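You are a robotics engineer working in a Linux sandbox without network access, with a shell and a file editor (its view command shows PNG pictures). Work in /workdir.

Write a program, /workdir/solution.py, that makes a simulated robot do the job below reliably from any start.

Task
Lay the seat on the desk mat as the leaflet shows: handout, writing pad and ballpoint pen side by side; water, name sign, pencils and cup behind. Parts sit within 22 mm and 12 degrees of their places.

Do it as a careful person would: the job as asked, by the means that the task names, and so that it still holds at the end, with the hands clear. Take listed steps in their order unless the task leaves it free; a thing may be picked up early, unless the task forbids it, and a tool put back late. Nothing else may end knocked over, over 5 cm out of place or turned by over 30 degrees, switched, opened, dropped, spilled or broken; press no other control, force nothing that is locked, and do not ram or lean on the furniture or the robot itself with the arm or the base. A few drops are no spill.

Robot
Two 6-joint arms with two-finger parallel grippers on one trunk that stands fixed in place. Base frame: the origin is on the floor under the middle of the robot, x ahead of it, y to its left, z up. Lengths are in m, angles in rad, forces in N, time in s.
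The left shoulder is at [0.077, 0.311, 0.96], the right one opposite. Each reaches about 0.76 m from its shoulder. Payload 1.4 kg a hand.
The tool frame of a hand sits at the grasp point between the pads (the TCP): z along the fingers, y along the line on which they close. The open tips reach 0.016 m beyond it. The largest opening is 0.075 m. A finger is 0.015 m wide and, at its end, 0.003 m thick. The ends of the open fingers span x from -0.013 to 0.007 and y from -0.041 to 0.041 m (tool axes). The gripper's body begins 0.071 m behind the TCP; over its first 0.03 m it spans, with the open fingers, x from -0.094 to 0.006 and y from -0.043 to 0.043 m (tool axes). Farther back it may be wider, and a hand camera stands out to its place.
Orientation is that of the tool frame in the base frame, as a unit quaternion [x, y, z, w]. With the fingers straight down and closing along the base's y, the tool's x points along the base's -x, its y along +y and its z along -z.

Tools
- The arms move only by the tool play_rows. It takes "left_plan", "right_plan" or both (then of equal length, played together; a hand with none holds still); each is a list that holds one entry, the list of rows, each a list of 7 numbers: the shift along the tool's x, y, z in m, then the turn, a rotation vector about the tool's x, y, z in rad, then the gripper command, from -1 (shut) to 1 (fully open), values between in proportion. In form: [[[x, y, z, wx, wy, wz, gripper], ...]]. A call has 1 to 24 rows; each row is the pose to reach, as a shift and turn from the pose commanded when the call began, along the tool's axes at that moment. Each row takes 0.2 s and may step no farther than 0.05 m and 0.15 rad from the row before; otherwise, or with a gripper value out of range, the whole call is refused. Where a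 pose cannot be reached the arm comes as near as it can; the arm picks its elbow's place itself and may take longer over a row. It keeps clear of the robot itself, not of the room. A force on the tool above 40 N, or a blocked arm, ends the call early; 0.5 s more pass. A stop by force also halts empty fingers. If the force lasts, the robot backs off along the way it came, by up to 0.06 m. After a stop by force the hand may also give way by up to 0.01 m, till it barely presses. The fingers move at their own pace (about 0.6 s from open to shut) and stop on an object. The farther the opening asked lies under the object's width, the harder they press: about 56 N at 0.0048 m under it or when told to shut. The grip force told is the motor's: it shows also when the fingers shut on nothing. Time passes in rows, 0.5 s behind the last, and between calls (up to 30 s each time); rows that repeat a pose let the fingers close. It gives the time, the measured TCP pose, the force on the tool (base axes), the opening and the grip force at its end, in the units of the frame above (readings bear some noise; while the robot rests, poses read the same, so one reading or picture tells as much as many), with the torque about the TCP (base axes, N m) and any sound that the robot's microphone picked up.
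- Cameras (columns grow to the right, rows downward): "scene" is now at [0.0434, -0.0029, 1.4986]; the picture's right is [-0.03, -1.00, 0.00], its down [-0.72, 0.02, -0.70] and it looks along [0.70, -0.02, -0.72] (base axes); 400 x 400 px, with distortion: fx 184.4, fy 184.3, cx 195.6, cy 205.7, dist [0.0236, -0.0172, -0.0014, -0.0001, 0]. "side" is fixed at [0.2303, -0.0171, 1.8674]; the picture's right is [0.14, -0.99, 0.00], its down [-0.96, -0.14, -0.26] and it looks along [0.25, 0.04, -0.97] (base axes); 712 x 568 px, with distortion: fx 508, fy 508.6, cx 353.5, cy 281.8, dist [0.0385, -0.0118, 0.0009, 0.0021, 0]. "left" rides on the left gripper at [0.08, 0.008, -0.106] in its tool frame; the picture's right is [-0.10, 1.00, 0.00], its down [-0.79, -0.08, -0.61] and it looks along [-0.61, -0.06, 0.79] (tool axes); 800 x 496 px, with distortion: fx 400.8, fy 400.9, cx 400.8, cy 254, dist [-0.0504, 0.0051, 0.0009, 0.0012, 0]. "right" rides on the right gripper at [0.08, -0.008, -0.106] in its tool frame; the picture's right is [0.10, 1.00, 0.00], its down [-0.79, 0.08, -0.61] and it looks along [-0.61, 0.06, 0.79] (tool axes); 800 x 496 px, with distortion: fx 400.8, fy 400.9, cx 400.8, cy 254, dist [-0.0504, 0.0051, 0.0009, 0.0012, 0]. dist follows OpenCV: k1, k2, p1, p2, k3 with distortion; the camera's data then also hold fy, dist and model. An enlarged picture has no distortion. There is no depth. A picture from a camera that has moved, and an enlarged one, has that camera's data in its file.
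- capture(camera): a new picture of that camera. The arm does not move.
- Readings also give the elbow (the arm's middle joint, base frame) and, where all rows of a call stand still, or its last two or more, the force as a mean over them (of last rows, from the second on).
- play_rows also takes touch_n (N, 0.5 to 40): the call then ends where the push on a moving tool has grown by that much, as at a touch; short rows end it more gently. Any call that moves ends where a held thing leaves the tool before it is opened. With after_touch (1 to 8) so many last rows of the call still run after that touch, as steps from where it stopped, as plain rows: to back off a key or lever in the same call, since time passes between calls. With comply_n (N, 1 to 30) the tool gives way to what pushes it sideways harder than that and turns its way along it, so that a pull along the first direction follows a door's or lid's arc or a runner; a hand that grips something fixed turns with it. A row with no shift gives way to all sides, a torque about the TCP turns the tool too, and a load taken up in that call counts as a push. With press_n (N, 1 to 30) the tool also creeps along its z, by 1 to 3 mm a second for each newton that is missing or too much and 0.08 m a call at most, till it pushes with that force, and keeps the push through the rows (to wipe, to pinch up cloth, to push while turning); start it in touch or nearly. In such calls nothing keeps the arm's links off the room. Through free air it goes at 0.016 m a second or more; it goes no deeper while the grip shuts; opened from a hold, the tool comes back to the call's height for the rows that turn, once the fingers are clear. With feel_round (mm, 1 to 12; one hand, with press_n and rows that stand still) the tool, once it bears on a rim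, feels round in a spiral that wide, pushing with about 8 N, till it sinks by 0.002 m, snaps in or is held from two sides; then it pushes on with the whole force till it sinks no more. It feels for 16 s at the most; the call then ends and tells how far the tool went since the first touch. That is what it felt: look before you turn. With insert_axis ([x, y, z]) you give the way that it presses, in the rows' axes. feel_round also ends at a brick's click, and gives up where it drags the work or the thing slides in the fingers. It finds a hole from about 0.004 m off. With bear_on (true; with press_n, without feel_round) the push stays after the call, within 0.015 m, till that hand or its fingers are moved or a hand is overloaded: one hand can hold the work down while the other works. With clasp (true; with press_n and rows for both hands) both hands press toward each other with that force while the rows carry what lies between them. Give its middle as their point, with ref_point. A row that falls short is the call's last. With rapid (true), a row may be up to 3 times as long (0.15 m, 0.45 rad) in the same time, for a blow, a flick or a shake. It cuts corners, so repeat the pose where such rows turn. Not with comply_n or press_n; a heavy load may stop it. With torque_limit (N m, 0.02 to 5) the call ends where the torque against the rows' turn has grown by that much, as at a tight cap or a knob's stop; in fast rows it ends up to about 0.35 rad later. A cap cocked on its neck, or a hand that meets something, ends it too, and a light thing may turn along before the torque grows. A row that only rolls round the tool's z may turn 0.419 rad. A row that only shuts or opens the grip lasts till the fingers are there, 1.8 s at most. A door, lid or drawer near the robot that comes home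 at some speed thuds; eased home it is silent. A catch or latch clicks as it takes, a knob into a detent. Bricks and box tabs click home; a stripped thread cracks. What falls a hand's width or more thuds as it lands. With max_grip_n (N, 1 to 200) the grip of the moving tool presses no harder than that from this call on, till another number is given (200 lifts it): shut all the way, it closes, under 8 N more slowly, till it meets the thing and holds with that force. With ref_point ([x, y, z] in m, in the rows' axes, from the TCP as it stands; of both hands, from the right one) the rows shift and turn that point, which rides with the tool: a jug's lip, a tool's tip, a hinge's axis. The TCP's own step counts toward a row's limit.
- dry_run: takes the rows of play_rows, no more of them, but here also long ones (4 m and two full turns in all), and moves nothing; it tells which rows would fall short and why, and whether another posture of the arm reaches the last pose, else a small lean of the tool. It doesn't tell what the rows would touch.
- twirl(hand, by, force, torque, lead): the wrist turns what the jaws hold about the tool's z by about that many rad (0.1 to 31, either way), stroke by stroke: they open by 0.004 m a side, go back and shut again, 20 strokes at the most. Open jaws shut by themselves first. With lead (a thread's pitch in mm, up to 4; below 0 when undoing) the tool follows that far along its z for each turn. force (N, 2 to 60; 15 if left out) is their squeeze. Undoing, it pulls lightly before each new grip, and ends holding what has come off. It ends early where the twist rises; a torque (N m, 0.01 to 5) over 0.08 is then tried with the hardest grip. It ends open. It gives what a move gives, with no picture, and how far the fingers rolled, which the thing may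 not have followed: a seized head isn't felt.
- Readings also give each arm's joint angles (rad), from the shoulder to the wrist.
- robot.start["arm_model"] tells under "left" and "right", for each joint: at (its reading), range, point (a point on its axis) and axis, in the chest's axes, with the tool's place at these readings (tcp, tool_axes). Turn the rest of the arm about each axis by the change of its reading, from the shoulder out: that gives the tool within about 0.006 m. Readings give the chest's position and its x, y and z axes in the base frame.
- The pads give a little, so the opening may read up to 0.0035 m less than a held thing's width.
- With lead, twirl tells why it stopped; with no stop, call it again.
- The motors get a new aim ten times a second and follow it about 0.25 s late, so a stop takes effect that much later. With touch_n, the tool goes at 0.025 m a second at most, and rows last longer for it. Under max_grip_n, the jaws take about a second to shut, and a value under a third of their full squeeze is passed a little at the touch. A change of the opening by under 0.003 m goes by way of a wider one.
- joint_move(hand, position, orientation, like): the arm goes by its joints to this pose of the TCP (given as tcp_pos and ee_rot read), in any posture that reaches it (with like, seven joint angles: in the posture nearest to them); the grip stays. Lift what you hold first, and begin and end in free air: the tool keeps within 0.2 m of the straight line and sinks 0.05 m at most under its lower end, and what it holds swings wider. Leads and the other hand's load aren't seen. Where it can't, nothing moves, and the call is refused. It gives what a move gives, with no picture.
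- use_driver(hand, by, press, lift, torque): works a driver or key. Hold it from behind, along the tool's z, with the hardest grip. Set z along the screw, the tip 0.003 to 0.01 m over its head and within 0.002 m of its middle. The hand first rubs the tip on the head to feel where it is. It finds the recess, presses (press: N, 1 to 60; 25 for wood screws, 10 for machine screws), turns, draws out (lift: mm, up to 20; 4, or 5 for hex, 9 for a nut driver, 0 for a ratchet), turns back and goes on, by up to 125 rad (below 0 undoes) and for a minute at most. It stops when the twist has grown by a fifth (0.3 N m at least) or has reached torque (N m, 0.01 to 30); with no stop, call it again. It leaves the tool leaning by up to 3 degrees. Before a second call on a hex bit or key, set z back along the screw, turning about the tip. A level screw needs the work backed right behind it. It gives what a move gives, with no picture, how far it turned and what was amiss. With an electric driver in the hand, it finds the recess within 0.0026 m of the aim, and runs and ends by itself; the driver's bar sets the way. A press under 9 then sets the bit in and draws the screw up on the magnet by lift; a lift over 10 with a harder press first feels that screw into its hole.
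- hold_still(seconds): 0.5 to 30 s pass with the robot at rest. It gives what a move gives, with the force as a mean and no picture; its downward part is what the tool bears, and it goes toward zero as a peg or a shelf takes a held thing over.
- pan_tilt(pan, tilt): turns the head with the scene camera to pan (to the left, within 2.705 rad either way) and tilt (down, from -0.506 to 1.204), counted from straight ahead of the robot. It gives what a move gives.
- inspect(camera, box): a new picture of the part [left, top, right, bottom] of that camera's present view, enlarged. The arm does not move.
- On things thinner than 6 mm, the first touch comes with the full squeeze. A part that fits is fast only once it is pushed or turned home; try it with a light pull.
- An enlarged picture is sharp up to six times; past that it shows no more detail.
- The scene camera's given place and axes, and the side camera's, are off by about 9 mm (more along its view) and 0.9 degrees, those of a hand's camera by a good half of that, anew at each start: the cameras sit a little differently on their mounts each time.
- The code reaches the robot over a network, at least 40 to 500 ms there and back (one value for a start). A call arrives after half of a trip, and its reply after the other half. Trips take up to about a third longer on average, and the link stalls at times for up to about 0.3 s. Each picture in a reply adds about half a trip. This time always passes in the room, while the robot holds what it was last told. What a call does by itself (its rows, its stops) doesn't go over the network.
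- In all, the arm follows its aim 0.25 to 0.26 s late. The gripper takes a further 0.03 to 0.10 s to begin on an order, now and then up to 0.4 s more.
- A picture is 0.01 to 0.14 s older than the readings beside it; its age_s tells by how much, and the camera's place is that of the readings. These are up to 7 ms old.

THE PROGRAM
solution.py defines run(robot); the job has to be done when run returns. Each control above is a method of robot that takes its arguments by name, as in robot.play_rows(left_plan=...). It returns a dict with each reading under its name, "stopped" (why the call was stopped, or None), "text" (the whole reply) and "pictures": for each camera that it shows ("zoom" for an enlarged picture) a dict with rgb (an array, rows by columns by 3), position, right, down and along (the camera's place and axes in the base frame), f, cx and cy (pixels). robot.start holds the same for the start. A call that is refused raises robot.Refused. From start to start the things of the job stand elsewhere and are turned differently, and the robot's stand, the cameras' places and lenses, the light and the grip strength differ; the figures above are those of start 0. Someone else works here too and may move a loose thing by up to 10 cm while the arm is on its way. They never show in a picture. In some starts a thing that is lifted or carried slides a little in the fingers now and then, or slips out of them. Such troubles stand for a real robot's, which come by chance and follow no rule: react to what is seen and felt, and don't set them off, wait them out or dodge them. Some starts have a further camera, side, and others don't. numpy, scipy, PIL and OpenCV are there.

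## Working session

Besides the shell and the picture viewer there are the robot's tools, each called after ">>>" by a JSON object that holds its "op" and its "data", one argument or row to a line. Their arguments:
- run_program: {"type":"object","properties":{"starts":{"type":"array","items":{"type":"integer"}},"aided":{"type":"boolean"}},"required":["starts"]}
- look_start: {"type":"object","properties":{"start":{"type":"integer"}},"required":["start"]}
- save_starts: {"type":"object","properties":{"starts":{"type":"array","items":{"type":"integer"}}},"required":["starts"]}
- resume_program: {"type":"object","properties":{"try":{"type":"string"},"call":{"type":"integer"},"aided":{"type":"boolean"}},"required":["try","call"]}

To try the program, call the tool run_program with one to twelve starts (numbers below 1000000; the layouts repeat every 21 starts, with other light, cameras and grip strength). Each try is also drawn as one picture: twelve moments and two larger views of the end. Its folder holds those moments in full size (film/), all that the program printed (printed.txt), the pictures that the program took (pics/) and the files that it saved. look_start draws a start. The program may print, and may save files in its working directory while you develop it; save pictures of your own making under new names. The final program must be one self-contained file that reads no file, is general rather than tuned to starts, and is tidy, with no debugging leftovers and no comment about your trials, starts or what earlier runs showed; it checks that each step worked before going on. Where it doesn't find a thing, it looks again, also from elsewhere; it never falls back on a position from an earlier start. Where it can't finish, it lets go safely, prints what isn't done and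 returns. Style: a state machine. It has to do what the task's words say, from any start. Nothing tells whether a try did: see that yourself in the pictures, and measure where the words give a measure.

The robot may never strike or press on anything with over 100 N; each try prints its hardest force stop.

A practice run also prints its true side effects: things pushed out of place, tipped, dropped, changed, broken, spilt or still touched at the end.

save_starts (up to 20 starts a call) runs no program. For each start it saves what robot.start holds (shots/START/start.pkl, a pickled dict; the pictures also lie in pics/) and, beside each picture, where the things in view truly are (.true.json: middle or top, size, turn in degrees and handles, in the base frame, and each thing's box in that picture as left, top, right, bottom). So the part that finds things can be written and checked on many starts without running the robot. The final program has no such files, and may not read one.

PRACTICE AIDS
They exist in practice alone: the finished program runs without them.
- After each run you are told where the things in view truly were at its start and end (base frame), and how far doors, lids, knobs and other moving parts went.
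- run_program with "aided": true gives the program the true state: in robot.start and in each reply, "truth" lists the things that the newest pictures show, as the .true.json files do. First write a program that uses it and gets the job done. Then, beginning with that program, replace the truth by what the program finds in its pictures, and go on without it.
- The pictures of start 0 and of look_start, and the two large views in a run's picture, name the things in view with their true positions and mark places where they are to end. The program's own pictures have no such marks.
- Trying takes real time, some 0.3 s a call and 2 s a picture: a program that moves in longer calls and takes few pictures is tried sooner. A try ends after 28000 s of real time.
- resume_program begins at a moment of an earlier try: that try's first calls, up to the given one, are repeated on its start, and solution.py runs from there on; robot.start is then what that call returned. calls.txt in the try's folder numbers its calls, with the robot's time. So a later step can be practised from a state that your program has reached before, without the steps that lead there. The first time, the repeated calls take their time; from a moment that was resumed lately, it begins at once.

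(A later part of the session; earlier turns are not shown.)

>>> {"op": "run_program", "data": {
  "starts": [21,22,23,28,29,33,37,40],
  "aided": true
}}

```text
start 21: the program ran to its end; ended at 1008 s after 738 calls; force stops 0; side effects: seat cup is still touched; picture: runs/009_start21/film.png
truly, at the start (base frame, m): handout booklet middle [0.514, -0.186, 0.832], turned 94.0 degrees; blank writing pad middle [0.512, -0.231, 0.832], turned 97.0 degrees; ballpoint pen middle [0.642, 0.435, 0.77], turned 93.0 degrees; sign foot middle [0.564, 0.235, 0.764], turned 90.0 degrees; name plate middle [0.511, -0.276, 0.798], turned -2.0 degrees; sealed water bottle middle [0.511, -0.446, 0.817], turned 98.0 degrees; pencil block middle [0.5, -0.063, 0.77], turned -33.0 degrees; pencil middle [0.416, -0.333, 0.831], turned -92.0 degrees; pencil middle [0.452, -0.334, 0.831], turned -92.0 degrees; cup holder middle [0.477, 0.127, 0.771], turned 113.0 degrees; guest cup middle [0.389, 0.383, 0.792], turned -102.0 degrees; paper sorter middle [0.511, -0.266, 0.771], turned -92.0 degrees; serving board middle [0.565, 0.389, 0.758], turned -87.0 degrees
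truly, at the end (base frame, m): handout booklet middle [0.515, 0.191, 0.755], turned -90.0 degrees; blank writing pad middle [0.516, 0.019, 0.756], turned -89.0 degrees; ballpoint pen middle [0.507, -0.096, 0.76], turned 90.0 degrees; sign foot middle [0.666, 0.132, 0.764], turned 111.0 degrees; name plate middle [0.665, 0.132, 0.801], turned 111.0 degrees; sealed water bottle middle [0.674, 0.25, 0.82], turned 172.0 degrees; pencil block middle [0.673, 0.005, 0.77], turned -90.0 degrees; pencil middle [0.672, -0.008, 0.832], turned -15.0 degrees; pencil middle [0.672, 0.019, 0.832], turned 16.0 degrees; cup holder middle [0.663, -0.086, 0.771], turned -90.0 degrees; guest cup middle [0.653, -0.068, 0.83], turned 173.0 degrees; desk mat middle [0.555, 0.075, 0.751], turned -90.0 degrees; paper sorter middle [0.51, -0.266, 0.771], turned -92.0 degrees; chart handout middle [0.785, -0.286, 0.75], its own corners [[0.631, -0.189, 0.75], [0.642, -0.399, 0.75], [0.939, -0.383, 0.75], [0.928, -0.173, 0.75]], 100% lying open; chart handout middle [0.791, -0.288, 0.752], its own corners [[0.639, -0.188, 0.752], [0.646, -0.398, 0.752], [0.943, -0.388, 0.752], [0.936, -0.178, 0.752]], 100% lying open; chart handout middle [0.788, -0.293, 0.751], its own corners [[0.642, -0.184, 0.751], [0.637, -0.394, 0.751], [0.934, -0.402, 0.751], [0.939, -0.192, 0.751]], 100% lying open
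truly, parts that move: head chair seat turns from 0 (shut) to 90 (open) degrees: 0 at the start, 0 to 0 on the way, 0 at the end
   #594 sight BLOCK 1.00/0.87/0.93 [0.  0.1 0.  0.  0.  0. ]
   #594 sight BLOCK 1.00/0.88/0.94 [ 0.5  0.1  0.9 -0.1 -0.  -0. ]
   #594 sight BLOCK 0.98/0.84/0.92 [-0.1  2.1  1.3 -0.  -0.2 -0.1]
   #594 insert PENCIL 0.97/0.89/0.47 [-1.7 -1.8  0.3  0.2 -1.1 -0.2]
   miss [ 0.5 -3.5  1.3 -0.9 -0.6 -0. ]
   #604 sight BLOCK 0.80/0.80/0.07 [ 1.6 -1.1 -0.   0.  -0.   0. ]
   #604 sight BLOCK 1.00/0.87/0.91 [0.  0.2 0.2 0.  0.  0. ]
   #604 sight BLOCK 0.63/0.82/0.86 [-1.4  2.8  0.6  0.  -0.2  0.1]
   #604 sight BLOCK 1.00/0.88/0.90 [-1.3  0.5  0.6 -0.1 -0.1 -0. ]
   #604 insert PENCIL 0.99/0.86/0.49 [ 0.4 -0.3  1.8  0.1 -0.1  0. ]
   miss [ 0.7 -1.3 -1.4 -0.1 -0.1 -0.1]
   #613 sight BLOCK 0.89/0.81/0.15 [ 1.9 -0.2 -0.1  0.  -0.   0.1]
   #613 sight BLOCK 1.00/0.86/0.51 [-0.   0.2  0.1  0.  -0.   0. ]
   #613 sight BLOCK 1.00/0.88/0.90 [-1.3  0.6  0.7 -0.1 -0.   0. ]
   #613 sight BLOCK 0.93/0.85/0.88 [ 0.2  2.5  1.5 -0.1 -0.  -0.1]
   #613 insert PENCIL 0.97/0.87/0.47 [ 1.6 -0.1  0.4  0.3 -0.5 -0.2]
   miss [-0.4 -0.5 -1.4 -0.6 -0.1 -0.1]
#630 t863 pick cup holder left h36t5>h-0t5 ASIDE [-48. 335.   5.]>[-81. -30.   9.]
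   #633 sight HOLDER 0.74/0.90/1.00 [ 1.5 -1.3 -1.8 -0.1 -0.   0.2]
   gap 67.0
#638 t884 carry 
   #641 carry HOLDER 0.93/0.55/0.95 [ 2.   0.4 -2.5 -0.2 -0.   0.2]
#641 t889 set_down 
#656 t900 pick cup holder right h-1t40>h45t40 PLACE [-78. -29.   9.]>[ 108. -150.    3.]
   #659 sight HOLDER 0.87/0.76/0.75 [-1.9 -1.1 -0.6 -0.2 -0.  -0. ]
   gap 67.1
#666 t922 carry 
   #669 carry HOLDER 0.89/0.77/1.00 [-0.5  0.5 -2.6 -0.   0.4  0. ]
#669 t926 set_down 
#684 t938 pick cup left h70t72>h-16t65 PLACE [-156.  311.    4.]>[ 109. -147.    6.]
   #687 sight CUP 0.46/0.79/0.85 [ 3.2  5.5  1.9 -0.1  0.1 -0.1]
PICK: the cup is no longer where it was
#687 t948 recover 
#700 t954 pick cup left h70t72>h-16t65 PLACE [-156.  311.    4.]>[ 109. -147.    6.]
   #703 sight CUP 0.45/0.76/0.85 [ 3.8  5.4  1.8 -0.2  0.1 -0.1]
PICK: the cup is no longer where it was
#703 t963 recover 
#716 t969 pick cup left h70t67>h-14t64 PLACE [-156.  311.    4.]>[ 109. -146.    6.]
   #719 sight CUP 0.53/0.77/0.85 [ 3.7  4.9  1.9 -0.3  0.   0. ]
   gap 58.1
#729 t993 carry 
   #733 carry CUP 0.87/0.77/0.81 [-2.5  0.8  7.4 -0.6  2.7  0.9]
#733 t1001 insert 
   #737 sight HOLDER 0.00/0.00/0.00 [-0.  0.  0. -0. -0.  0.]
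   #737 sight HOLDER 1.00/0.63/0.15 [ 1.1 -0.3  0.1  0.  -0.   0. ]
INSERT: the cup holder is no longer where it was
#737 t1005 recover 
Not done: sign foot, cup.

start 22: the program ran to its end; ended at 1139 s after 695 calls; force stops 0; side effects: none; picture: runs/009_start22/film.png
truly, at the start (base frame, m): handout booklet middle [0.386, -0.246, 0.832], turned 102.0 degrees; blank writing pad middle [0.39, -0.291, 0.832], turned 104.0 degrees; ballpoint pen middle [0.553, 0.38, 0.77], turned 92.0 degrees; sign foot middle [0.51, 0.249, 0.763], turned -177.0 degrees; name plate middle [0.395, -0.336, 0.798], turned 6.0 degrees; sealed water bottle middle [0.564, -0.115, 0.82], turned -5.0 degrees; pencil block middle [0.457, -0.119, 0.77], turned -91.0 degrees; pencil middle [0.309, -0.405, 0.831], turned -84.0 degrees; pencil middle [0.345, -0.401, 0.831], turned -84.0 degrees; cup holder middle [0.502, 0.164, 0.771], turned -86.0 degrees; guest cup middle [0.298, 0.354, 0.792], turned 169.0 degrees; paper sorter middle [0.394, -0.326, 0.771], turned -84.0 degrees; serving board middle [0.475, 0.337, 0.758], turned -88.0 degrees; desk mat middle [0.455, 0.025, 0.751], turned -90.0 degrees; chart handout middle [0.685, -0.336, 0.75], its own corners [[0.531, -0.239, 0.75], [0.542, -0.449, 0.75], [0.839, -0.433, 0.75], [0.828, -0.223, 0.75]], 100% lying open; chart handout middle [0.688, -0.343, 0.751], its own corners [[0.542, -0.234, 0.751], [0.537, -0.444, 0.751], [0.834, -0.452, 0.751], [0.839, -0.242, 0.751]], 100% lying open
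truly, at the end (base frame, m): handout booklet middle [0.415, 0.139, 0.755], turned -90.0 degrees; blank writing pad middle [0.416, -0.034, 0.756], turned -90.0 degrees; ballpoint pen middle [0.405, -0.151, 0.76], turned 90.0 degrees; sign foot middle [0.569, 0.078, 0.764], turned 87.0 degrees; name plate middle [0.569, 0.079, 0.801], turned 87.0 degrees; sealed water bottle middle [0.582, 0.2, 0.82], turned 26.0 degrees; pencil block middle [0.575, -0.05, 0.77], turned -86.0 degrees; pencil middle [0.576, -0.064, 0.832], turned -42.0 degrees; pencil middle [0.571, -0.039, 0.832], turned 31.0 degrees; cup holder middle [0.576, -0.135, 0.771], turned -92.0 degrees; guest cup middle [0.3, 0.354, 0.792], turned 169.0 degrees; paper sorter middle [0.393, -0.326, 0.771], turned -85.0 degrees
truly, parts that move: head chair seat turns from 0 (shut) to 90 (open) degrees: 0 at the start, 0 to 0 on the way, 0 at the end
ght BLOCK 0.94/0.79/0.71 [-0.1  0.1 -0.5  0.2  0.3 -0. ]
   #540 sight BLOCK 0.96/0.88/0.88 [ 0.3  2.   1.6 -0.  -0.  -0.2]
   #540 insert PENCIL 0.84/0.86/0.44 [-1.3  4.1 -0.2 -0.2 -0.2  0.5]
   miss [-1.6  4.6  1.2  0.6  0.1 -0.1]
   #549 sight BLOCK 0.92/0.88/0.51 [ 0.7  0.  -1.  -0.   0.  -0.1]
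   #549 sight BLOCK 0.00/0.00/0.00 [-0. -0.  0.  0.  0.  0.]
   #549 sight BLOCK 0.95/0.90/0.89 [ 0.8  1.8  1.5  0.1  0.1 -0.2]
   #549 sight BLOCK 0.98/0.78/0.71 [ 0.4  0.7 -0.4  0.2  0.2 -0.1]
   #549 insert PENCIL 0.69/0.70/0.49 [-1.3  1.5 -0.7  0.1 -0.5 -0. ]
   miss [-0.   1.7  1.5  0.2 -0.5 -0. ]
   #558 sight BLOCK 0.97/0.83/0.58 [ 1.4 -0.5 -1.7 -0.4  0.   0.1]
   #558 sight BLOCK 0.92/0.87/0.93 [ 0.4  0.2  0.3  0.1 -0.  -0. ]
   #558 sight BLOCK 0.96/0.80/0.71 [ 0.1  0.8 -0.2  0.2  0.2 -0.1]
   #558 sight BLOCK 0.98/0.92/0.89 [-0.6  0.6  0.7 -0.   0.1 -0.2]
   #558 insert PENCIL 0.89/0.83/0.44 [ 0.8 -2.8  0.5  0.3  0.1 -0.4]
   miss [ 1.6 -3.1 -0.9 -0.5 -0.2 -0. ]
   #567 sight BLOCK 0.93/0.83/0.59 [ 1.4  1.3 -1.2 -0.4 -0.   0.1]
   #567 sight BLOCK 0.00/0.00/0.00 [-0. -0.  0.  0.  0.  0.]
   #567 sight BLOCK 0.99/0.90/0.88 [ 0.3  0.5  0.9 -0.   0.  -0.2]
   #567 sight BLOCK 0.99/0.82/0.71 [ 0.6  0.3 -0.3  0.1  0.2 -0. ]
   #567 insert PENCIL 0.86/0.84/0.54 [ 0.1 -1.4 -0.7 -0.   0.2  0.1]
   miss [-0.2 -1.6  0.3 -0.   0.3 -0. ]
#587 t956 pick cup holder right h-31t40>h60t40 PLACE [ -99. -598.    0.]>[ 117. -150.    3.]
   #590 sight HOLDER 0.70/0.77/1.00 [-6.8  1.  -1.3 -0.1  0.1  0.1]
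   gap 66.1
#598 t984 carry 
   #601 carry HOLDER 0.88/0.85/0.96 [ 0.2  0.4 -3.2 -0.   0.3  0.1]
#601 t990 set_down 
#618 t1003 pick cup right h86t59>h27t55 PLACE [-145.  333.    4.]>[ 122. -146.    6.]
   #622 sight CUP 0.39/0.83/0.92 [-0.8  8.   0.6 -0.3 -0.  -0.1]
PICK: the cup is no longer where it was
#622 t1025 recover 
#638 t1037 pick cup right h86t59>h27t55 PLACE [-146.  333.    4.]>[ 122. -146.    6.]
   #642 sight CUP 0.36/0.82/0.91 [-1.4  8.   0.6 -0.2 -0.  -0.1]
PICK: the cup is no longer where it was
#642 t1059 recover 
#658 t1071 pick cup right h85t60>h27t55 PLACE [-145.  333.    4.]>[ 122. -146.    6.]
   #662 sight CUP 0.36/0.82/0.91 [-1.4  7.5  0.6 -0.2 -0.  -0. ]
PICK: the cup is no longer where it was
#662 t1093 recover 
#678 t1104 pick cup right h85t60>h27t55 PLACE [-146.  333.    4.]>[ 122. -146.    6.]
PICK: a move of the right arm was refused: row 1 steps farther than a row can; nothing moved
#680 t1121 recover 
No way to lay the cup.
Not done: cup.

start 23: the program ran to its end; ended at 1527 s after 930 calls; force stops 0; side effects: none; picture: runs/009_start23/film.png
truly, at the start (base frame, m): handout booklet middle [0.501, -0.286, 0.832], turned 90.0 degrees; blank writing pad middle [0.496, -0.331, 0.832], turned 93.0 degrees; ballpoint pen middle [0.636, 0.334, 0.77], turned 96.0 degrees; sign foot middle [0.52, 0.037, 0.764], turned 95.0 degrees; name plate middle [0.492, -0.376, 0.798], turned -6.0 degrees; sealed water bottle middle [0.703, -0.262, 0.818], turned -118.0 degrees; pencil block middle [0.384, -0.164, 0.769], turned 107.0 degrees; pencil middle [0.394, -0.425, 0.831], turned -96.0 degrees; pencil middle [0.429, -0.429, 0.831], turned -96.0 degrees; cup holder middle [0.618, 0.014, 0.771], turned 114.0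 degrees; guest cup middle [0.416, 0.293, 0.793], turned 130.0 degrees; serving board middle [0.561, 0.285, 0.758], turned -84.0 degrees; paper sorter middle [0.493, -0.366, 0.771], turned -96.0 degrees
truly, at the end (base frame, m): handout booklet middle [0.519, 0.096, 0.755], turned -89.0 degrees; blank writing pad middle [0.505, -0.085, 0.756], turned -90.0 degrees; ballpoint pen middle [0.517, -0.198, 0.76], turned 90.0 degrees; sign foot middle [0.668, 0.03, 0.764], turned 112.0 degrees; name plate middle [0.629, 0.023, 0.771], turned 118.0 degrees; sealed water bottle middle [0.682, 0.154, 0.82], turned -61.0 degrees; pencil block middle [0.699, -0.1, 0.768], turned 79.0 degrees; pencil middle [0.758, -0.122, 0.773], turned -89.0 degrees; pencil middle [0.748, -0.161, 0.757], turned -69.0 degrees; cup holder middle [0.659, -0.173, 0.774], turned 130.0 degrees; guest cup middle [0.416, 0.294, 0.793], turned 130.0 degrees
truly, parts that move: head chair seat turns from 0 (shut) to 90 (open) degrees: 0 at the start, 0 to 0 on the way, 0 at the end
27/0.05/1.00 [-8.  11.6  0.1 -0.   0.   0. ]
PICK: the cup holder is no longer where it was
#758 t1234 recover 
#771 t1240 choose unseen:sign foot unseen:name plate unseen:first pencil
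#771 t1240 pick cup holder right h-7t55>h-41t55 PLACE [ -62. -646.   -0.]>[ 112. -150.    3.]
   #774 sight HOLDER 0.74/0.73/1.00 [-3.3  4.6 -0.2  0.2 -0.   0.1]
   gap 67.3
#782 t1270 carry 
   #785 carry HOLDER 0.69/0.88/0.94 [-1.8  0.   4.4  0.1 -0.8 -0.2]
#785 t1277 set_down 
#800 t1289 choose unseen:sign foot unseen:name plate unseen:first pencil
#800 t1289 pick cup holder right h15t40>h-90t40 ASIDE [ 125. -159.    3.]>[ -20. -570.    0.]
   #803 sight HOLDER 0.69/0.80/1.00 [1.2 1.3 0.2 0.  0.  0.1]
   gap 65.0
#812 t1322 carry 
   #815 carry HOLDER 0.68/0.77/0.92 [  6.9   0.7 -10.5  -0.1 -11.4   0. ]
#815 t1329 set_down 
#830 t1342 choose unseen:sign foot unseen:name plate
#830 t1342 pick cup holder right h-3t54>h-41t50 PLACE [ -16. -565.    0.]>[ 108. -155.    3.]
   #833 sight HOLDER 0.69/0.53/1.00 [-3.9  1.5 -0.2  0.   0.  -0.1]
   gap 67.2
#841 t1376 carry 
   #844 carry HOLDER 0.75/0.74/0.93 [-1.8  0.5 -1.  -0.1  4.3  0.1]
#844 t1382 set_down 
#859 t1395 choose unseen:sign foot unseen:name plate
No way to lay the cup holder.
#859 t1395 choose unseen:sign foot unseen:name plate
#859 t1395 pick cup right h60t62>h11t65 PLACE [-137.  320.    5.]>[ 118. -161.    6.]
   #863 sight CUP 0.49/0.80/0.87 [ 2.2  5.4  0.3  0.3 -0.1  0.6]
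PICK: the cup is no longer where it was
#863 t1416 recover 
#877 t1426 choose unseen:sign foot unseen:name plate
#877 t1426 pick cup right h60t62>h11t64 PLACE [-137.  320.    5.]>[ 118. -161.    6.]
   #881 sight CUP 0.49/0.80/0.87 [ 2.2  5.4  0.5  0.2 -0.   0.5]
PICK: the cup is no longer where it was
#881 t1446 recover 
#895 t1457 choose unseen:sign foot unseen:name plate
#895 t1457 pick cup right h60t62>h10t64 PLACE [-137.  320.    5.]>[ 118. -161.    6.]
   #899 sight CUP 0.47/0.80/0.87 [ 0.2  5.   0.4  0.4 -0.   0.5]
PICK: the cup is no longer where it was
#899 t1478 recover 
#913 t1489 choose unseen:sign foot unseen:name plate
#913 t1489 pick cup right h60t62>h16t60 PLACE [-137.  320.    5.]>[ 118. -159.    6.]
   #917 sight CUP 0.48/0.80/0.87 [ 2.2  5.9 -0.1  0.3 -0.1  1. ]
PICK: the cup is no longer where it was
#917 t1510 recover 
#931 t1521 choose unseen:sign foot unseen:name plate
No way to lay the cup.
#931 t1521 choose unseen:sign foot unseen:name plate
Not done: sign foot, name plate, pencil block, first pencil, cup holder, cup.

start 28: the program ran to its end; ended at 1157 s after 677 calls; force stops 0; side effects: seat cup is still touched; picture: runs/009_start28/film.png
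truly, at the start (base frame, m): handout booklet middle [0.387, -0.186, 0.832], turned 99.0 degrees; blank writing pad middle [0.386, -0.231, 0.832], turned 98.0 degrees; ballpoint pen middle [0.534, 0.421, 0.77], turned 90.0 degrees; sign foot middle [0.57, 0.327, 0.766], turned 81.0 degrees; name plate middle [0.385, -0.276, 0.798], turned -1.0 degrees; sealed water bottle middle [0.548, -0.461, 0.776], turned -151.0 degrees; pencil block middle [0.652, -0.146, 0.767], turned 158.0 degrees; pencil middle [0.292, -0.335, 0.831], turned -91.0 degrees; pencil middle [0.328, -0.335, 0.831], turned -91.0 degrees; cup holder middle [0.487, 0.15, 0.771], turned 126.0 degrees; guest cup middle [0.313, 0.398, 0.793], turned -86.0 degrees; serving board middle [0.455, 0.38, 0.758], turned -90.0 degrees; paper sorter middle [0.385, -0.266, 0.771], turned -91.0 degrees
truly, at the end (base frame, m): handout booklet middle [0.415, 0.188, 0.755], turned -90.0 degrees; blank writing pad middle [0.414, 0.015, 0.756], turned -90.0 degrees; ballpoint pen middle [0.414, -0.1, 0.76], turned 90.0 degrees; sign foot middle [0.576, 0.127, 0.764], turned -90.0 degrees; name plate middle [0.573, 0.125, 0.801], turned 90.0 degrees; sealed water bottle middle [0.582, 0.247, 0.82], turned 146.0 degrees; pencil block middle [0.576, 0.005, 0.77], turned -90.0 degrees; pencil middle [0.576, -0.009, 0.832], turned -30.0 degrees; pencil middle [0.576, 0.018, 0.832], turned -59.0 degrees; cup holder middle [0.573, -0.084, 0.771], turned -90.0 degrees; guest cup middle [0.145, 0.523, 0.98], turned -77.0 degrees; serving board middle [0.455, 0.38, 0.758], turned -90.0 degrees; paper sorter middle [0.386, -0.266, 0.771], turned -91.0 degrees
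truly, parts that move: head chair seat turns from 0 (shut) to 90 (open) degrees: 0 at the start, 0 to 0 on the way, 0 at the end
00/0.00 [ 0.  0.  0.  0. -0.  0.]
   #521 sight BLOCK 0.98/0.82/0.49 [ 0.1 -0.1 -0.  -0.  -0.  -0. ]
   #521 sight BLOCK 0.99/0.84/0.91 [-1.3  1.2  1.2 -0.1  0.1 -0.1]
   #521 sight BLOCK 0.98/0.84/0.89 [-0.5  0.8  0.5 -0.  -0.1  0.2]
   #521 insert PENCIL 0.98/0.75/0.58 [ 1.   0.8  1.1 -0.   0.8 -0.1]
   miss [ 0.2  1.3 -1.6  0.7  0.4  0.1]
   #530 sight BLOCK 0.00/0.00/0.00 [-0. -0.  0.  0.  0.  0.]
   #530 sight BLOCK 0.95/0.85/0.92 [-0.2 -0.1  0.2  0.   0.  -0. ]
   #530 sight BLOCK 0.98/0.84/0.89 [-0.6  0.7  0.6 -0.5  0.3  0.4]
   #530 sight BLOCK 0.99/0.83/0.92 [-0.4  0.7  1.  -0.1  0.  -0. ]
   #530 insert PENCIL 0.94/0.75/0.58 [ 3.4 -0.1  0.9 -0.4 -0.5  0.4]
   miss [ 0.7  0.5 -3.3 -0.2 -0.7  0.1]
   #539 sight BLOCK 0.00/0.00/0.00 [ 0. -0.  0.  0. -0. -0.]
   #539 sight BLOCK 0.98/0.81/0.46 [ 0.1 -0.1  0.   0.  -0.  -0. ]
   #539 sight BLOCK 1.00/0.84/0.92 [ 0.1 -0.1  1.  -0.   0.  -0.1]
   #539 sight BLOCK 0.99/0.84/0.89 [ 0.4  0.8  0.6 -0.  -0.1  0.3]
   #539 insert PENCIL 0.97/0.84/0.58 [-3.5 -0.4 -1.2  0.1  0.2 -0.4]
   miss [-0.8 -1.   3.6 -0.1  0.5  0.1]
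   #548 sight BLOCK 0.00/0.00/0.00 [ 0.  0. -0. -0. -0.  0.]
   #548 sight BLOCK 0.93/0.85/0.92 [-0.2 -0.1  0.2 -0.   0.  -0. ]
   #548 sight BLOCK 0.99/0.84/0.89 [ 0.6  0.3  0.2 -0.  -0.2  0.4]
   #548 sight BLOCK 0.97/0.83/0.92 [-0.5  0.9  1.  -0.1  0.   0. ]
   #548 insert PENCIL 0.96/0.80/0.60 [ 5.1  0.4  1.3 -0.3 -1.6  0.5]
   miss [ 1.8 -0.4 -4.7 -1.1 -1.3  0. ]
#567 t975 pick cup holder right h-115t30>h75t30 PLACE [ -77. -596.    0.]>[ 117. -150.    3.]
   #570 sight HOLDER 0.88/0.82/1.00 [ 0.2  6.6 -0.7  0.  -0.  -0. ]
   gap 67.5
#576 t1003 carry 
   #580 carry HOLDER 0.95/0.75/0.97 [-0.4 -0.1 -0.3 -0.  -0.6  0.2]
#580 t1014 set_down 
#597 t1027 pick cup left h75t55>h-1t52 PLACE [-142.  324.    5.]>[ 118. -145.    6.]
   #600 sight CUP 0.77/0.81/0.86 [ 6.   4.2 -0.4  0.2 -0.1  0.4]
   gap 56.9
PICK: the fingers missed the cup
#609 t1059 recover 
#625 t1066 pick cup left h75t55>h-0t51 PLACE [-140.  323.    5.]>[ 118. -145.    6.]
   #628 sight CUP 0.78/0.81/0.86 [ 6.7  3.6  0.   0.2 -0.   0.4]
   gap 57.9
PICK: the fingers missed the cup
#636 t1098 recover 
#651 t1104 pick cup left h75t55>h-1t51 PLACE [-139.  323.    5.]>[ 118. -145.    6.]
   #654 sight CUP 0.79/0.82/0.85 [ 6.5  3.7 -0.   0.2 -0.   0.3]
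   gap 58.4
#660 t1130 carry 
CARRY: the cup has left the fingers
#662 t1139 recover 
#678 t1149 choose unseen:cup
No way to lay the cup.
#678 t1149 choose unseen:cup
Not done: cup.

start 29: the program ran to its end; ended at 1192 s after 977 calls; force stops 0; side effects: none; picture: runs/009_start29/film.png
truly, at the start (base frame, m): handout booklet middle [0.397, -0.132, 0.832], turned 151.0 degrees; blank writing pad middle [0.398, -0.177, 0.832], turned 105.0 degrees; ballpoint pen middle [0.522, 0.484, 0.77], turned 90.0 degrees; sign foot middle [0.536, 0.122, 0.764], turned 55.0 degrees; name plate middle [0.4, -0.222, 0.798], turned 2.0 degrees; sealed water bottle middle [0.37, -0.489, 0.817], turned 64.0 degrees; pencil block middle [0.383, -0.339, 0.771], turned 86.0 degrees; pencil middle [0.31, -0.285, 0.831], turned -88.0 degrees; pencil middle [0.346, -0.284, 0.831], turned -88.0 degrees; cup holder middle [0.428, 0.256, 0.771], turned 20.0 degrees; guest cup middle [0.308, 0.462, 0.793], turned -43.0 degrees; serving board middle [0.442, 0.443, 0.758], turned -90.0 degrees; paper sorter middle [0.4, -0.212, 0.771], turned -88.0 degrees
truly, at the end (base frame, m): handout booklet middle [0.371, 0.266, 0.786], turned -110.0 degrees; blank writing pad middle [0.415, 0.069, 0.756], turned -89.0 degrees; ballpoint pen middle [0.418, -0.048, 0.76], turned 90.0 degrees; sign foot middle [0.572, 0.181, 0.764], turned -91.0 degrees; name plate middle [0.572, 0.177, 0.801], turned 89.0 degrees; sealed water bottle middle [0.575, 0.3, 0.82], turned 169.0 degrees; pencil block middle [0.37, -0.35, 0.767], turned 90.0 degrees; pencil middle [0.367, -0.367, 0.829], turned -177.0 degrees; pencil middle [0.335, -0.331, 0.76], turned -47.0 degrees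; cup holder middle [0.429, 0.255, 0.771], turned 20.0 degrees; guest cup middle [0.329, 0.441, 0.793], turned -45.0 degrees; serving board middle [0.442, 0.443, 0.758], turned -90.0 degrees
truly, parts that move: head chair seat turns from 0 (shut) to 90 (open) degrees: 0 at the start, 0 to 0 on the way, 0 at the end
1  0.1]
   miss [ 0.8 -0.3 -2.3 -0.  -0.1 -0.4]
   #842 sight BLOCK 0.90/0.92/0.18 [-1.2  0.  -0.1 -0.  -0.1  0. ]
   #842 sight BLOCK 0.76/0.83/0.93 [-0.4 -0.3  0.2 -0.1 -0.   0. ]
   #842 sight BLOCK 0.69/0.75/0.93 [ 5.8  5.   0.9 -0.4 -0.3  0.5]
   #842 sight BLOCK 0.72/0.76/0.93 [-7.7  3.5  0.7 -0.1  0.1 -0.2]
   #842 insert PENCIL 0.88/0.93/0.98 [-1.4 -0.7  0.9 -0.2  0.2  0. ]
   miss [ 0.4  0.6 -1.6 -0.  -0.2 -0.2]
   #851 sight BLOCK 0.86/0.93/0.18 [-1.3 -1.4 -0.  -0.  -0.   0. ]
   #851 sight BLOCK 0.76/0.83/0.93 [-0.4 -0.3  0.2 -0.1 -0.   0. ]
   #851 sight BLOCK 0.72/0.75/0.93 [-8.1  2.7  1.   0.1  0.1 -0.2]
   #851 sight BLOCK 0.81/0.76/0.93 [ 6.4  3.9  0.8 -0.1 -0.3  0.5]
   #851 insert PENCIL 0.86/0.92/0.96 [ 0.6  0.9 -1.2 -0.3 -0.   0.1]
   miss [-0.8 -1.1  1.1 -0.1  0.  -0.3]
   #860 sight BLOCK 0.85/0.92/0.17 [-1.6 -1.2 -0.  -0.  -0.1  0. ]
   #860 sight BLOCK 0.76/0.82/0.93 [-0.4 -0.3  0.2 -0.1 -0.   0. ]
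   #860 sight BLOCK 0.77/0.77/0.93 [ 6.7  4.2  0.7 -0.2 -0.3  0.5]
   #860 sight BLOCK 0.66/0.75/0.92 [-6.7  3.5  0.7 -0.   0.2 -0.3]
   #860 insert PENCIL 0.90/0.93/0.97 [-0.9 -0.9  0.2 -0.3 -0.2 -0.1]
   miss [-0.4  0.5 -1.  -0.2  0.2 -0.3]
#880 t1099 choose unseen:handout unseen:cup holder
No way to lay the cup holder.
#880 t1099 choose unseen:handout unseen:cup holder
#880 t1099 pick cup left h30t20>h-10t22 PLACE [-147.  338.    5.]>[-38. 127.   6.]
   #883 sight CUP 0.23/0.55/1.00 [-6.8 12.2 -0.   0.1  0.  -0. ]
PICK: the cup is no longer where it was
#883 t1108 recover 
#898 t1113 choose unseen:handout unseen:cup holder
#898 t1113 pick cup left h30t20>h-10t22 PLACE [-126.  316.    5.]>[-38. 127.   6.]
   #901 sight CUP 0.80/0.67/1.00 [ 3.5  1.7 -1.4 -0.2  0.3  0.4]
   gap 55.1
PICK: the fingers missed the cup
#910 t1136 recover 
#925 t1141 choose unseen:handout unseen:cup holder
#925 t1141 pick cup left h30t20>h-10t22 PLACE [-125.  316.    5.]>[-38. 127.   6.]
   #928 sight CUP 0.83/0.63/1.00 [ 3.8  2.  -0.9 -0.3  0.2  0.3]
   gap 55.8
PICK: the fingers missed the cup
#938 t1163 recover 
#953 t1167 choose unseen:handout unseen:cup holder
#953 t1167 pick cup left h30t20>h-10t22 PLACE [-126.  317.    5.]>[-38. 127.   6.]
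   #956 sight CUP 0.82/0.67/1.00 [ 3.1  2.2 -1.1 -0.3  0.2  0.3]
   gap 56.4
PICK: the fingers missed the cup
#963 t1186 recover 
#978 t1190 choose unseen:handout unseen:cup holder
No way to lay the cup.
#978 t1190 choose unseen:handout unseen:cup holder
Not done: handout, pencil block, first pencil, cup holder, cup.

start 33: the program ran to its end; ended at 823 s after 678 calls; force stops 0; side effects: seat cup is still touched; picture: runs/009_start33/film.png
truly, at the start (base frame, m): handout booklet middle [0.398, -0.185, 0.832], turned 96.0 degrees; blank writing pad middle [0.398, -0.23, 0.832], turned 99.0 degrees; ballpoint pen middle [0.534, 0.421, 0.77], turned 90.0 degrees; sign foot middle [0.582, 0.274, 0.765], turned 103.0 degrees; name plate middle [0.398, -0.275, 0.798], turned 0.0 degrees; sealed water bottle middle [0.328, -0.43, 0.817], turned 58.0 degrees; pencil block middle [0.387, -0.15, 0.769], turned -1.0 degrees; pencil middle [0.306, -0.335, 0.831], turned -90.0 degrees; pencil middle [0.342, -0.335, 0.831], turned -90.0 degrees; cup holder middle [0.296, 0.246, 0.771], turned 161.0 degrees; guest cup middle [0.4, 0.394, 0.793], turned 139.0 degrees; desk mat middle [0.455, 0.075, 0.751], turned -90.0 degrees; paper sorter middle [0.398, -0.265, 0.771], turned -90.0 degrees; serving board middle [0.455, 0.38, 0.758], turned -90.0 degrees
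truly, at the end (base frame, m): handout booklet middle [0.414, 0.195, 0.755], turned -90.0 degrees; blank writing pad middle [0.415, 0.017, 0.756], turned -89.0 degrees; ballpoint pen middle [0.415, -0.093, 0.76], turned 90.0 degrees; sign foot middle [0.579, 0.129, 0.764], turned 90.0 degrees; name plate middle [0.579, 0.125, 0.801], turned 91.0 degrees; sealed water bottle middle [0.568, 0.246, 0.82], turned 73.0 degrees; pencil block middle [0.567, 0.001, 0.77], turned 90.0 degrees; pencil middle [0.567, 0.016, 0.832], turned -44.0 degrees; pencil middle [0.564, -0.012, 0.832], turned -30.0 degrees; cup holder middle [0.575, -0.082, 0.771], turned -90.0 degrees; guest cup middle [0.567, -0.069, 0.83], turned 79.0 degrees; desk mat middle [0.455, 0.075, 0.751], turned -90.0 degrees; chart handout middle [0.685, -0.286, 0.75], its own corners [[0.531, -0.189, 0.75], [0.542, -0.399, 0.75], [0.839, -0.383, 0.75], [0.828, -0.173, 0.75]], 100% lying open; paper sorter middle [0.398, -0.264, 0.771], turned -90.0 degrees; chart handout middle [0.691, -0.288, 0.752], its own corners [[0.539, -0.188, 0.752], [0.546, -0.398, 0.752], [0.843, -0.388, 0.752], [0.836, -0.178, 0.752]], 100% lying open; chart handout middle [0.694, -0.29, 0.752], its own corners [[0.545, -0.185, 0.752], [0.545, -0.395, 0.753], [0.842, -0.395, 0.752], [0.842, -0.185, 0.753]], 100% lying open
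truly, parts that move: head chair seat turns from 0 (shut) to 90 (open) degrees: 0 at the start, 0 to 0 on the way, 0 at the end
ight BLOCK 0.90/0.88/0.84 [0.4 0.3 0.1 0.  0.  0.1]
   #512 sight BLOCK 0.86/0.88/0.87 [ 0.3  0.5  0.7  0.  -0.1  0.1]
   #512 sight BLOCK 1.00/0.86/0.88 [ 1.   1.3  0.9 -0.   0.   0. ]
   #512 insert PENCIL 0.77/0.79/0.47 [-0.2 -1.7  0.7 -0.2  0.2  0.3]
   miss [-1.1 -0.7 -0.2  0.3 -0.3 -0. ]
   #521 sight BLOCK 0.90/0.22/0.25 [ 0.5  0.8  0.5  0.2  0.1 -0.1]
   #521 sight BLOCK 0.92/0.81/0.31 [ 0.4  0.  -0.   0.   0.  -0. ]
   #521 sight BLOCK 0.97/0.86/0.89 [ 0.4  1.2  0.9 -0.1  0.1  0.1]
   #521 sight BLOCK 0.87/0.86/0.87 [ 0.7 -0.4  0.4 -0.  -0.2  0.1]
   #521 insert PENCIL 0.79/0.84/0.45 [-1.4 -1.  -1.7  0.1  0.1 -0.1]
   miss [-1.4  0.5  2.1  0.1  0.2  0. ]
   #530 sight BLOCK 0.98/0.18/0.25 [ 1.   1.5  0.4  0.2  0.  -0.1]
   #530 sight BLOCK 0.88/0.88/0.85 [ 0.4  0.3 -0.  -0.   0.   0.1]
   #530 sight BLOCK 0.88/0.86/0.89 [ 0.8 -0.3  0.5 -0.  -0.2  0.1]
   #530 sight BLOCK 0.99/0.87/0.89 [ 0.3  1.3  0.9 -0.   0.   0.1]
   #530 insert PENCIL 0.89/0.79/0.50 [ 0.8 -1.3  1.3 -0.3  0.4  0.5]
   miss [-0.5 -0.2 -1.5  0.5 -0.4 -0. ]
#549 t674 pick cup holder right h-114t33>h75t35 PLACE [  52. -594.    0.]>[ 117. -150.    3.]
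   #552 sight HOLDER 0.73/0.80/1.00 [-1.3  8.7  0.3  0.  -0.1  0. ]
   gap 67.1
#560 t692 carry 
   #564 carry HOLDER 0.69/0.75/0.94 [ -2.1   0.    8.5   0.  -11.9  -0. ]
#564 t701 set_down 
#581 t713 pick cup holder right h87t35>h75t35 PLACE [ 117. -154.    3.]>[ 117. -150.    3.]
   #584 sight HOLDER 0.71/0.81/0.93 [-0.3  1.2 -1.6 -0.1  0.1  0.2]
   gap 67.1
#593 t734 carry 
   #596 carry HOLDER 0.97/0.89/1.00 [-0.1 -0.3 -3.5  0.1  1.9  0.1]
#596 t736 set_down 
#613 t748 pick cup left h-15t50>h1t56 PLACE [-55. 320.   5.]>[ 122. -143.    6.]
   #616 sight CUP 0.74/0.86/0.87 [-1.6  1.8 -0.6  0.   0.   0.2]
   gap 57.8
PICK: the fingers missed the cup
#625 t768 recover 
#640 t774 pick cup left h-15t50>h1t56 PLACE [-55. 319.   5.]>[ 122. -143.    6.]
   #643 sight CUP 0.25/0.30/0.86 [ 6.9 -0.9 -0.3 -0.1  0.  -0.1]
PICK: the cup is no longer where it was
#643 t784 recover 
#658 t789 pick cup left h75t65>h14t61 PLACE [-114.  315.    5.]>[ 120. -144.    6.]
   #661 sight CUP 0.73/0.82/0.86 [ 6.6  4.  -0.2  0.5 -0.2  0.8]
   gap 58.1
#669 t810 carry 
   #673 carry CUP 0.79/0.79/0.81 [-7.3  0.5  8.8 -0.2 -1.2  0.3]
#673 t818 insert 
   #677 sight HOLDER 0.91/0.40/0.18 [-0.2  2.2 -1.3 -0.1 -0.1  0.2]
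   #677 sight HOLDER 0.00/0.00/0.00 [ 0. -0. -0. -0. -0.  0.]
INSERT: the cup holder is no longer where it was
#677 t820 recover 
Not done: cup.

start 37: the program ran to its end; ended at 866 s after 733 calls; force stops 0; side effects: none; picture: runs/009_start37/film.png
truly, at the start (base frame, m): handout booklet middle [0.391, -0.302, 0.832], turned 96.0 degrees; blank writing pad middle [0.391, -0.347, 0.832], turned 98.0 degrees; ballpoint pen middle [0.55, 0.346, 0.77], turned 87.0 degrees; sign foot middle [0.482, 0.123, 0.764], turned 39.0 degrees; name plate middle [0.39, -0.392, 0.798], turned -1.0 degrees; sealed water bottle middle [0.579, -0.115, 0.82], turned -82.0 degrees; pencil block middle [0.399, -0.565, 0.767], turned -36.0 degrees; pencil middle [0.298, -0.451, 0.831], turned -91.0 degrees; pencil middle [0.334, -0.452, 0.831], turned -91.0 degrees; cup holder middle [0.617, 0.159, 0.772], turned -147.0 degrees; guest cup middle [0.354, 0.302, 0.793], turned -146.0 degrees; serving board middle [0.469, 0.309, 0.758], turned -93.0 degrees; paper sorter middle [0.39, -0.382, 0.771], turned -91.0 degrees
truly, at the end (base frame, m): handout booklet middle [0.417, 0.091, 0.755], turned -90.0 degrees; blank writing pad middle [0.415, -0.084, 0.756], turned -90.0 degrees; ballpoint pen middle [0.416, -0.201, 0.76], turned 89.0 degrees; sign foot middle [0.577, 0.028, 0.764], turned 90.0 degrees; name plate middle [0.576, 0.031, 0.801], turned 90.0 degrees; sealed water bottle middle [0.577, 0.147, 0.82], turned -52.0 degrees; pencil block middle [0.571, -0.096, 0.77], turned 90.0 degrees; pencil middle [0.57, -0.113, 0.832], turned -106.0 degrees; pencil middle [0.57, -0.082, 0.832], turned -14.0 degrees; cup holder middle [0.574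, -0.183, 0.771], turned -90.0 degrees; guest cup middle [0.354, 0.303, 0.793], turned -146.0 degrees; paper sorter middle [0.391, -0.381, 0.771], turned -91.0 degrees
truly, parts that move: head chair seat turns from 0 (shut) to 90 (open) degrees: 0 at the start, 0 to 0 on the way, 0 at the end
   #552 sight BLOCK 0.72/0.75/0.94 [-1.3  0.7  0.5 -0.1 -0.1  0. ]
   #552 sight BLOCK 1.00/0.80/0.76 [ 0.4 -0.4  0.  -0.1 -0.  -0. ]
   #552 insert PENCIL 0.96/0.84/0.50 [ 0.7  4.1  1.2 -0.  -1.4  0. ]
   miss [ 4.7 -1.5 -1.1 -1.3 -0.4  0. ]
   #561 sight BLOCK 0.00/0.00/0.00 [ 0. -0. -0. -0.  0. -0.]
   #561 sight BLOCK 0.96/0.89/0.41 [ 0.3  0.   0.   0.1 -0.1  0. ]
   #561 sight BLOCK 0.96/0.81/0.76 [ 0.5 -0.3  0.1 -0.1 -0.1 -0. ]
   #561 sight BLOCK 0.76/0.78/0.92 [-1.4 -0.   0.4 -0.1 -0.1 -0. ]
   #561 insert PENCIL 0.94/0.61/0.55 [ 1.4 -0.3  1.5  0.2 -0.4 -0.2]
   miss [-0.4 -1.1 -2.  -0.4  0.2 -0. ]
   #570 sight BLOCK 0.00/0.00/0.00 [ 0. -0. -0. -0. -0.  0.]
   #570 sight BLOCK 0.89/0.89/0.44 [ 0.2  0.   0.1  0.1 -0.   0. ]
   #570 sight BLOCK 0.72/0.76/0.92 [-1.4 -0.1  0.3 -0.1 -0.1 -0. ]
   #570 sight BLOCK 0.98/0.84/0.76 [ 0.3 -0.7 -0.1 -0.1  0.1 -0. ]
   #570 insert PENCIL 0.97/0.70/0.51 [ 1.5 -0.9  2.   0.2 -0.2 -0.2]
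   miss [-1.  -1.3 -2.4 -0.2  0.2 -0. ]
   #579 sight BLOCK 0.00/0.00/0.00 [ 0. -0.  0.  0.  0.  0.]
   #579 sight BLOCK 0.97/0.87/0.47 [ 0.1  0.   0.1  0.1 -0.   0. ]
   #579 sight BLOCK 0.95/0.77/0.76 [ 0.6 -0.4  0.  -0.1 -0.  -0. ]
   #579 sight BLOCK 0.77/0.80/0.91 [-1.3  1.3  0.5 -0.1 -0.1 -0.1]
   #579 insert PENCIL 0.95/0.73/0.50 [-0.1  0.   0.3  0.   0.5  0.3]
   miss [ 0.2  0.5 -0.2  0.5 -0.1 -0.2]
#598 t709 pick cup holder right h0t35>h75t35 PLACE [-21. -33.   9.]>[ 117. -150.    3.]
   #601 sight HOLDER 0.64/0.79/0.91 [-1.2  0.7 -0.6 -0.1  0.1  0. ]
   gap 67.4
#608 t728 carry 
   #611 carry HOLDER 0.95/0.84/1.00 [ 0.9  0.1 -4.   0.   1.1  0.3]
#611 t734 set_down 
#628 t745 pick cup right h60t52>h44t50 PLACE [-97. 329.   5.]>[ 120. -144.    6.]
   #632 sight CUP 0.61/0.80/0.87 [-1.3  6.7  0.9  0.2  0.   0.8]
   gap 55.3
PICK: the fingers missed the cup
#644 t771 recover 
#660 t780 pick cup right h60t52>h44t50 PLACE [-96. 329.   5.]>[ 120. -144.    6.]
   #664 sight CUP 0.44/0.76/0.88 [-1.7  8.2  1.  -0.4 -0.   0.2]
PICK: the cup is no longer where it was
#664 t792 recover 
#680 t801 pick cup right h60t52>h44t50 PLACE [-96. 329.   5.]>[ 120. -144.    6.]
   #684 sight CUP 0.54/0.78/0.87 [-1.9  7.   0.6  0.   0.   0.6]
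   gap 57.4
PICK: the fingers missed the cup
#691 t824 recover 
#707 t833 pick cup right h60t52>h44t50 PLACE [-96. 330.   5.]>[ 120. -144.    6.]
   #711 sight CUP 0.50/0.79/0.87 [0.1 6.9 1.1 0.1 0.  0.7]
   gap 54.9
PICK: the fingers missed the cup
#718 t856 recover 
No way to lay the cup.
Not done: cup.

start 40: the program ran to its end; ended at 434 s after 271 calls; force stops 0; side effects: seat plate is still touched; picture: runs/009_start40/film.png
truly, at the start (base frame, m): handout booklet middle [0.398, -0.285, 0.832], turned 96.0 degrees; blank writing pad middle [0.398, -0.33, 0.832], turned 99.0 degrees; ballpoint pen middle [0.522, 0.351, 0.77], turned 98.0 degrees; sign foot middle [0.371, 0.086, 0.764], turned -19.0 degrees; name plate middle [0.398, -0.375, 0.798], turned 0.0 degrees; sealed water bottle middle [0.47, -0.517, 0.817], turned -163.0 degrees; pencil block middle [0.613, -0.214, 0.77], turned 156.0 degrees; pencil middle [0.306, -0.435, 0.831], turned -90.0 degrees; pencil middle [0.342, -0.435, 0.831], turned -90.0 degrees; cup holder middle [0.514, 0.18, 0.771], turned 97.0 degrees; guest cup middle [0.364, 0.301, 0.793], turned -17.0 degrees; paper sorter middle [0.398, -0.365, 0.771], turned -90.0 degrees; serving board middle [0.449, 0.299, 0.758], turned -82.0 degrees; desk mat middle [0.455, -0.025, 0.751], turned -90.0 degrees
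truly, at the end (base frame, m): handout booklet middle [0.407, 0.095, 0.777], turned -91.0 degrees; blank writing pad middle [0.415, -0.082, 0.756], turned -89.0 degrees; ballpoint pen middle [0.412, -0.202, 0.76], turned 90.0 degrees; sign foot middle [0.371, 0.086, 0.764], turned -19.0 degrees; name plate middle [0.372, 0.087, 0.823], turned -18.0 degrees; sealed water bottle middle [0.47, -0.517, 0.817], turned -163.0 degrees; pencil block middle [0.613, -0.214, 0.77], turned 156.0 degrees; pencil middle [0.306, -0.435, 0.831], turned -90.0 degrees; pencil middle [0.342, -0.435, 0.831], turned -90.0 degrees; cup holder middle [0.367, -0.594, 0.768], turned 12.0 degrees; guest cup middle [0.455, -0.052, 0.797], turned -63.0 degrees; desk mat middle [0.455, -0.025, 0.751], turned -90.0 degrees; serving board middle [0.449, 0.299, 0.758], turned -82.0 degrees; seat leaflet middle [0.771, 0.066, 0.883], turned -81.0 degrees
truly, parts that move: head chair seat turns from 0 (shut) to 90 (open) degrees: 0 at the start, 0 to 0 on the way, 0 at the end
 
   #104 carry HOLDER 0.92/0.79/0.97 [ 0.4 -0.2 -3.3  0.1  1.9 -0. ]
#104 t178 set_down 
#119 t187 pick handout right h-0t10>h-0t65 PLACE [ -57. -263.   82.]>[-49. 119.  34.]
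   #122 sight HANDOUT 0.78/0.92/0.48 [-2.9  6.6 -0.   0.  -0.1  0. ]
   gap 3.5
#127 t211 carry 
   #131 carry HANDOUT 0.98/0.89/0.96 [ 5.  -0.   4.2  0.3 -0.2 -0.1]
#131 t218 lay 
#148 t235 choose unseen:sign foot
#148 t235 pick pad right h-0t10>h-0t65 PLACE [ -57. -309.   82.]>[-40. -55.  34.]
   #151 sight PAD 0.87/0.93/0.50 [-3.  10.2 -0.   0.  -0.1  0. ]
   gap 5.8
#157 t265 carry 
   #161 carry PAD 0.84/0.92/0.97 [ 7.4 -0.   5.2  0.2  0.   0.2]
#161 t270 lay 
#178 t287 choose unseen:sign foot
#178 t287 pick cup left h-0t20>h-45t20 ASIDE [-91. 326.   5.]>[ -0. -30.   9.]
   #181 sight CUP 0.85/0.69/1.00 [ 1.5 -1.3 -2.3 -0.6 -0.  -0.1]
   gap 58.2
#188 t315 carry 
   #191 carry CUP 0.62/0.63/0.90 [-5.2  0.2  8.4 -0.2 -3.1  0.1]
#191 t320 set_down 
#206 t331 choose unseen:sign foot
#206 t331 pick pen left h8t50>h-0t50 PLACE [ -3. 365.  20.]>[-111. -175.    9.]
   #209 sight PEN 0.95/0.64/1.00 [ 3.2  1.2 -1.4 -0.4 -0.1  0. ]
   gap 10.1
#215 t359 carry 
   #219 carry PEN 0.94/0.21/0.73 [ 1.1  0.3 -4.3 -0.2 -0.7 -0.1]
#219 t367 set_down 
#235 t380 choose unseen:sign foot
No way to lay the sign foot.
#235 t380 choose unseen:sign foot
#235 t380 pick name plate right h-0t20>h-19t20 PLACE [ -57. -350.    8.]>[-84. 111.  11.]
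   #238 sight PLATE 0.88/0.71/0.43 [-2.6 -0.6  0.   0.  -0.   0. ]
   gap 2.3
#243 t406 carry 
   #247 carry PLATE 1.00/0.83/0.47 [-0.  -0.  -4.  -0.3 -0.6  0.1]
#247 t413 insert 
   #251 sight FOOT 0.38/0.07/0.43 [-0.1 -0.7  0.   0.  -0.1  0.1]
   #251 sight FOOT 0.79/0.13/0.37 [-2.2 -3.3 -0.   0.  -0.  -0. ]
INSERT: the sign foot is no longer where it was
#251 t416 recover 
#253 t419 carry 
   #257 carry PLATE 0.98/0.87/0.46 [ 0.7 -0.  -2.1 -0.1 -0.4  0.1]
#257 t421 insert 
   #261 sight FOOT 0.42/0.06/0.43 [ 1.1 -0.1 -0.   0.  -0.   0. ]
   #261 sight FOOT 0.54/0.11/0.26 [-7.2  4.  -0.1  0.   0.   0. ]
INSERT: the sign foot is no longer where it was
#261 t424 recover 
#263 t427 carry 
   #266 carry PLATE 1.00/0.86/0.46 [-0.  -0.   0.3 -0.   0.   0. ]
#266 t428 insert 
   #270 sight FOOT 0.19/0.07/0.30 [ 2.4 -0.6 -0.  -0.   0.  -0. ]
   #270 sight FOOT 0.70/0.10/0.38 [-2.8 -3.6  0.  -0.   0.   0. ]
INSERT: the sign foot is no longer where it was
#270 t431 recover 
Not done: sign foot, name plate, bottle, pencil block, first pencil, second pencil, cup holder, cup.
```

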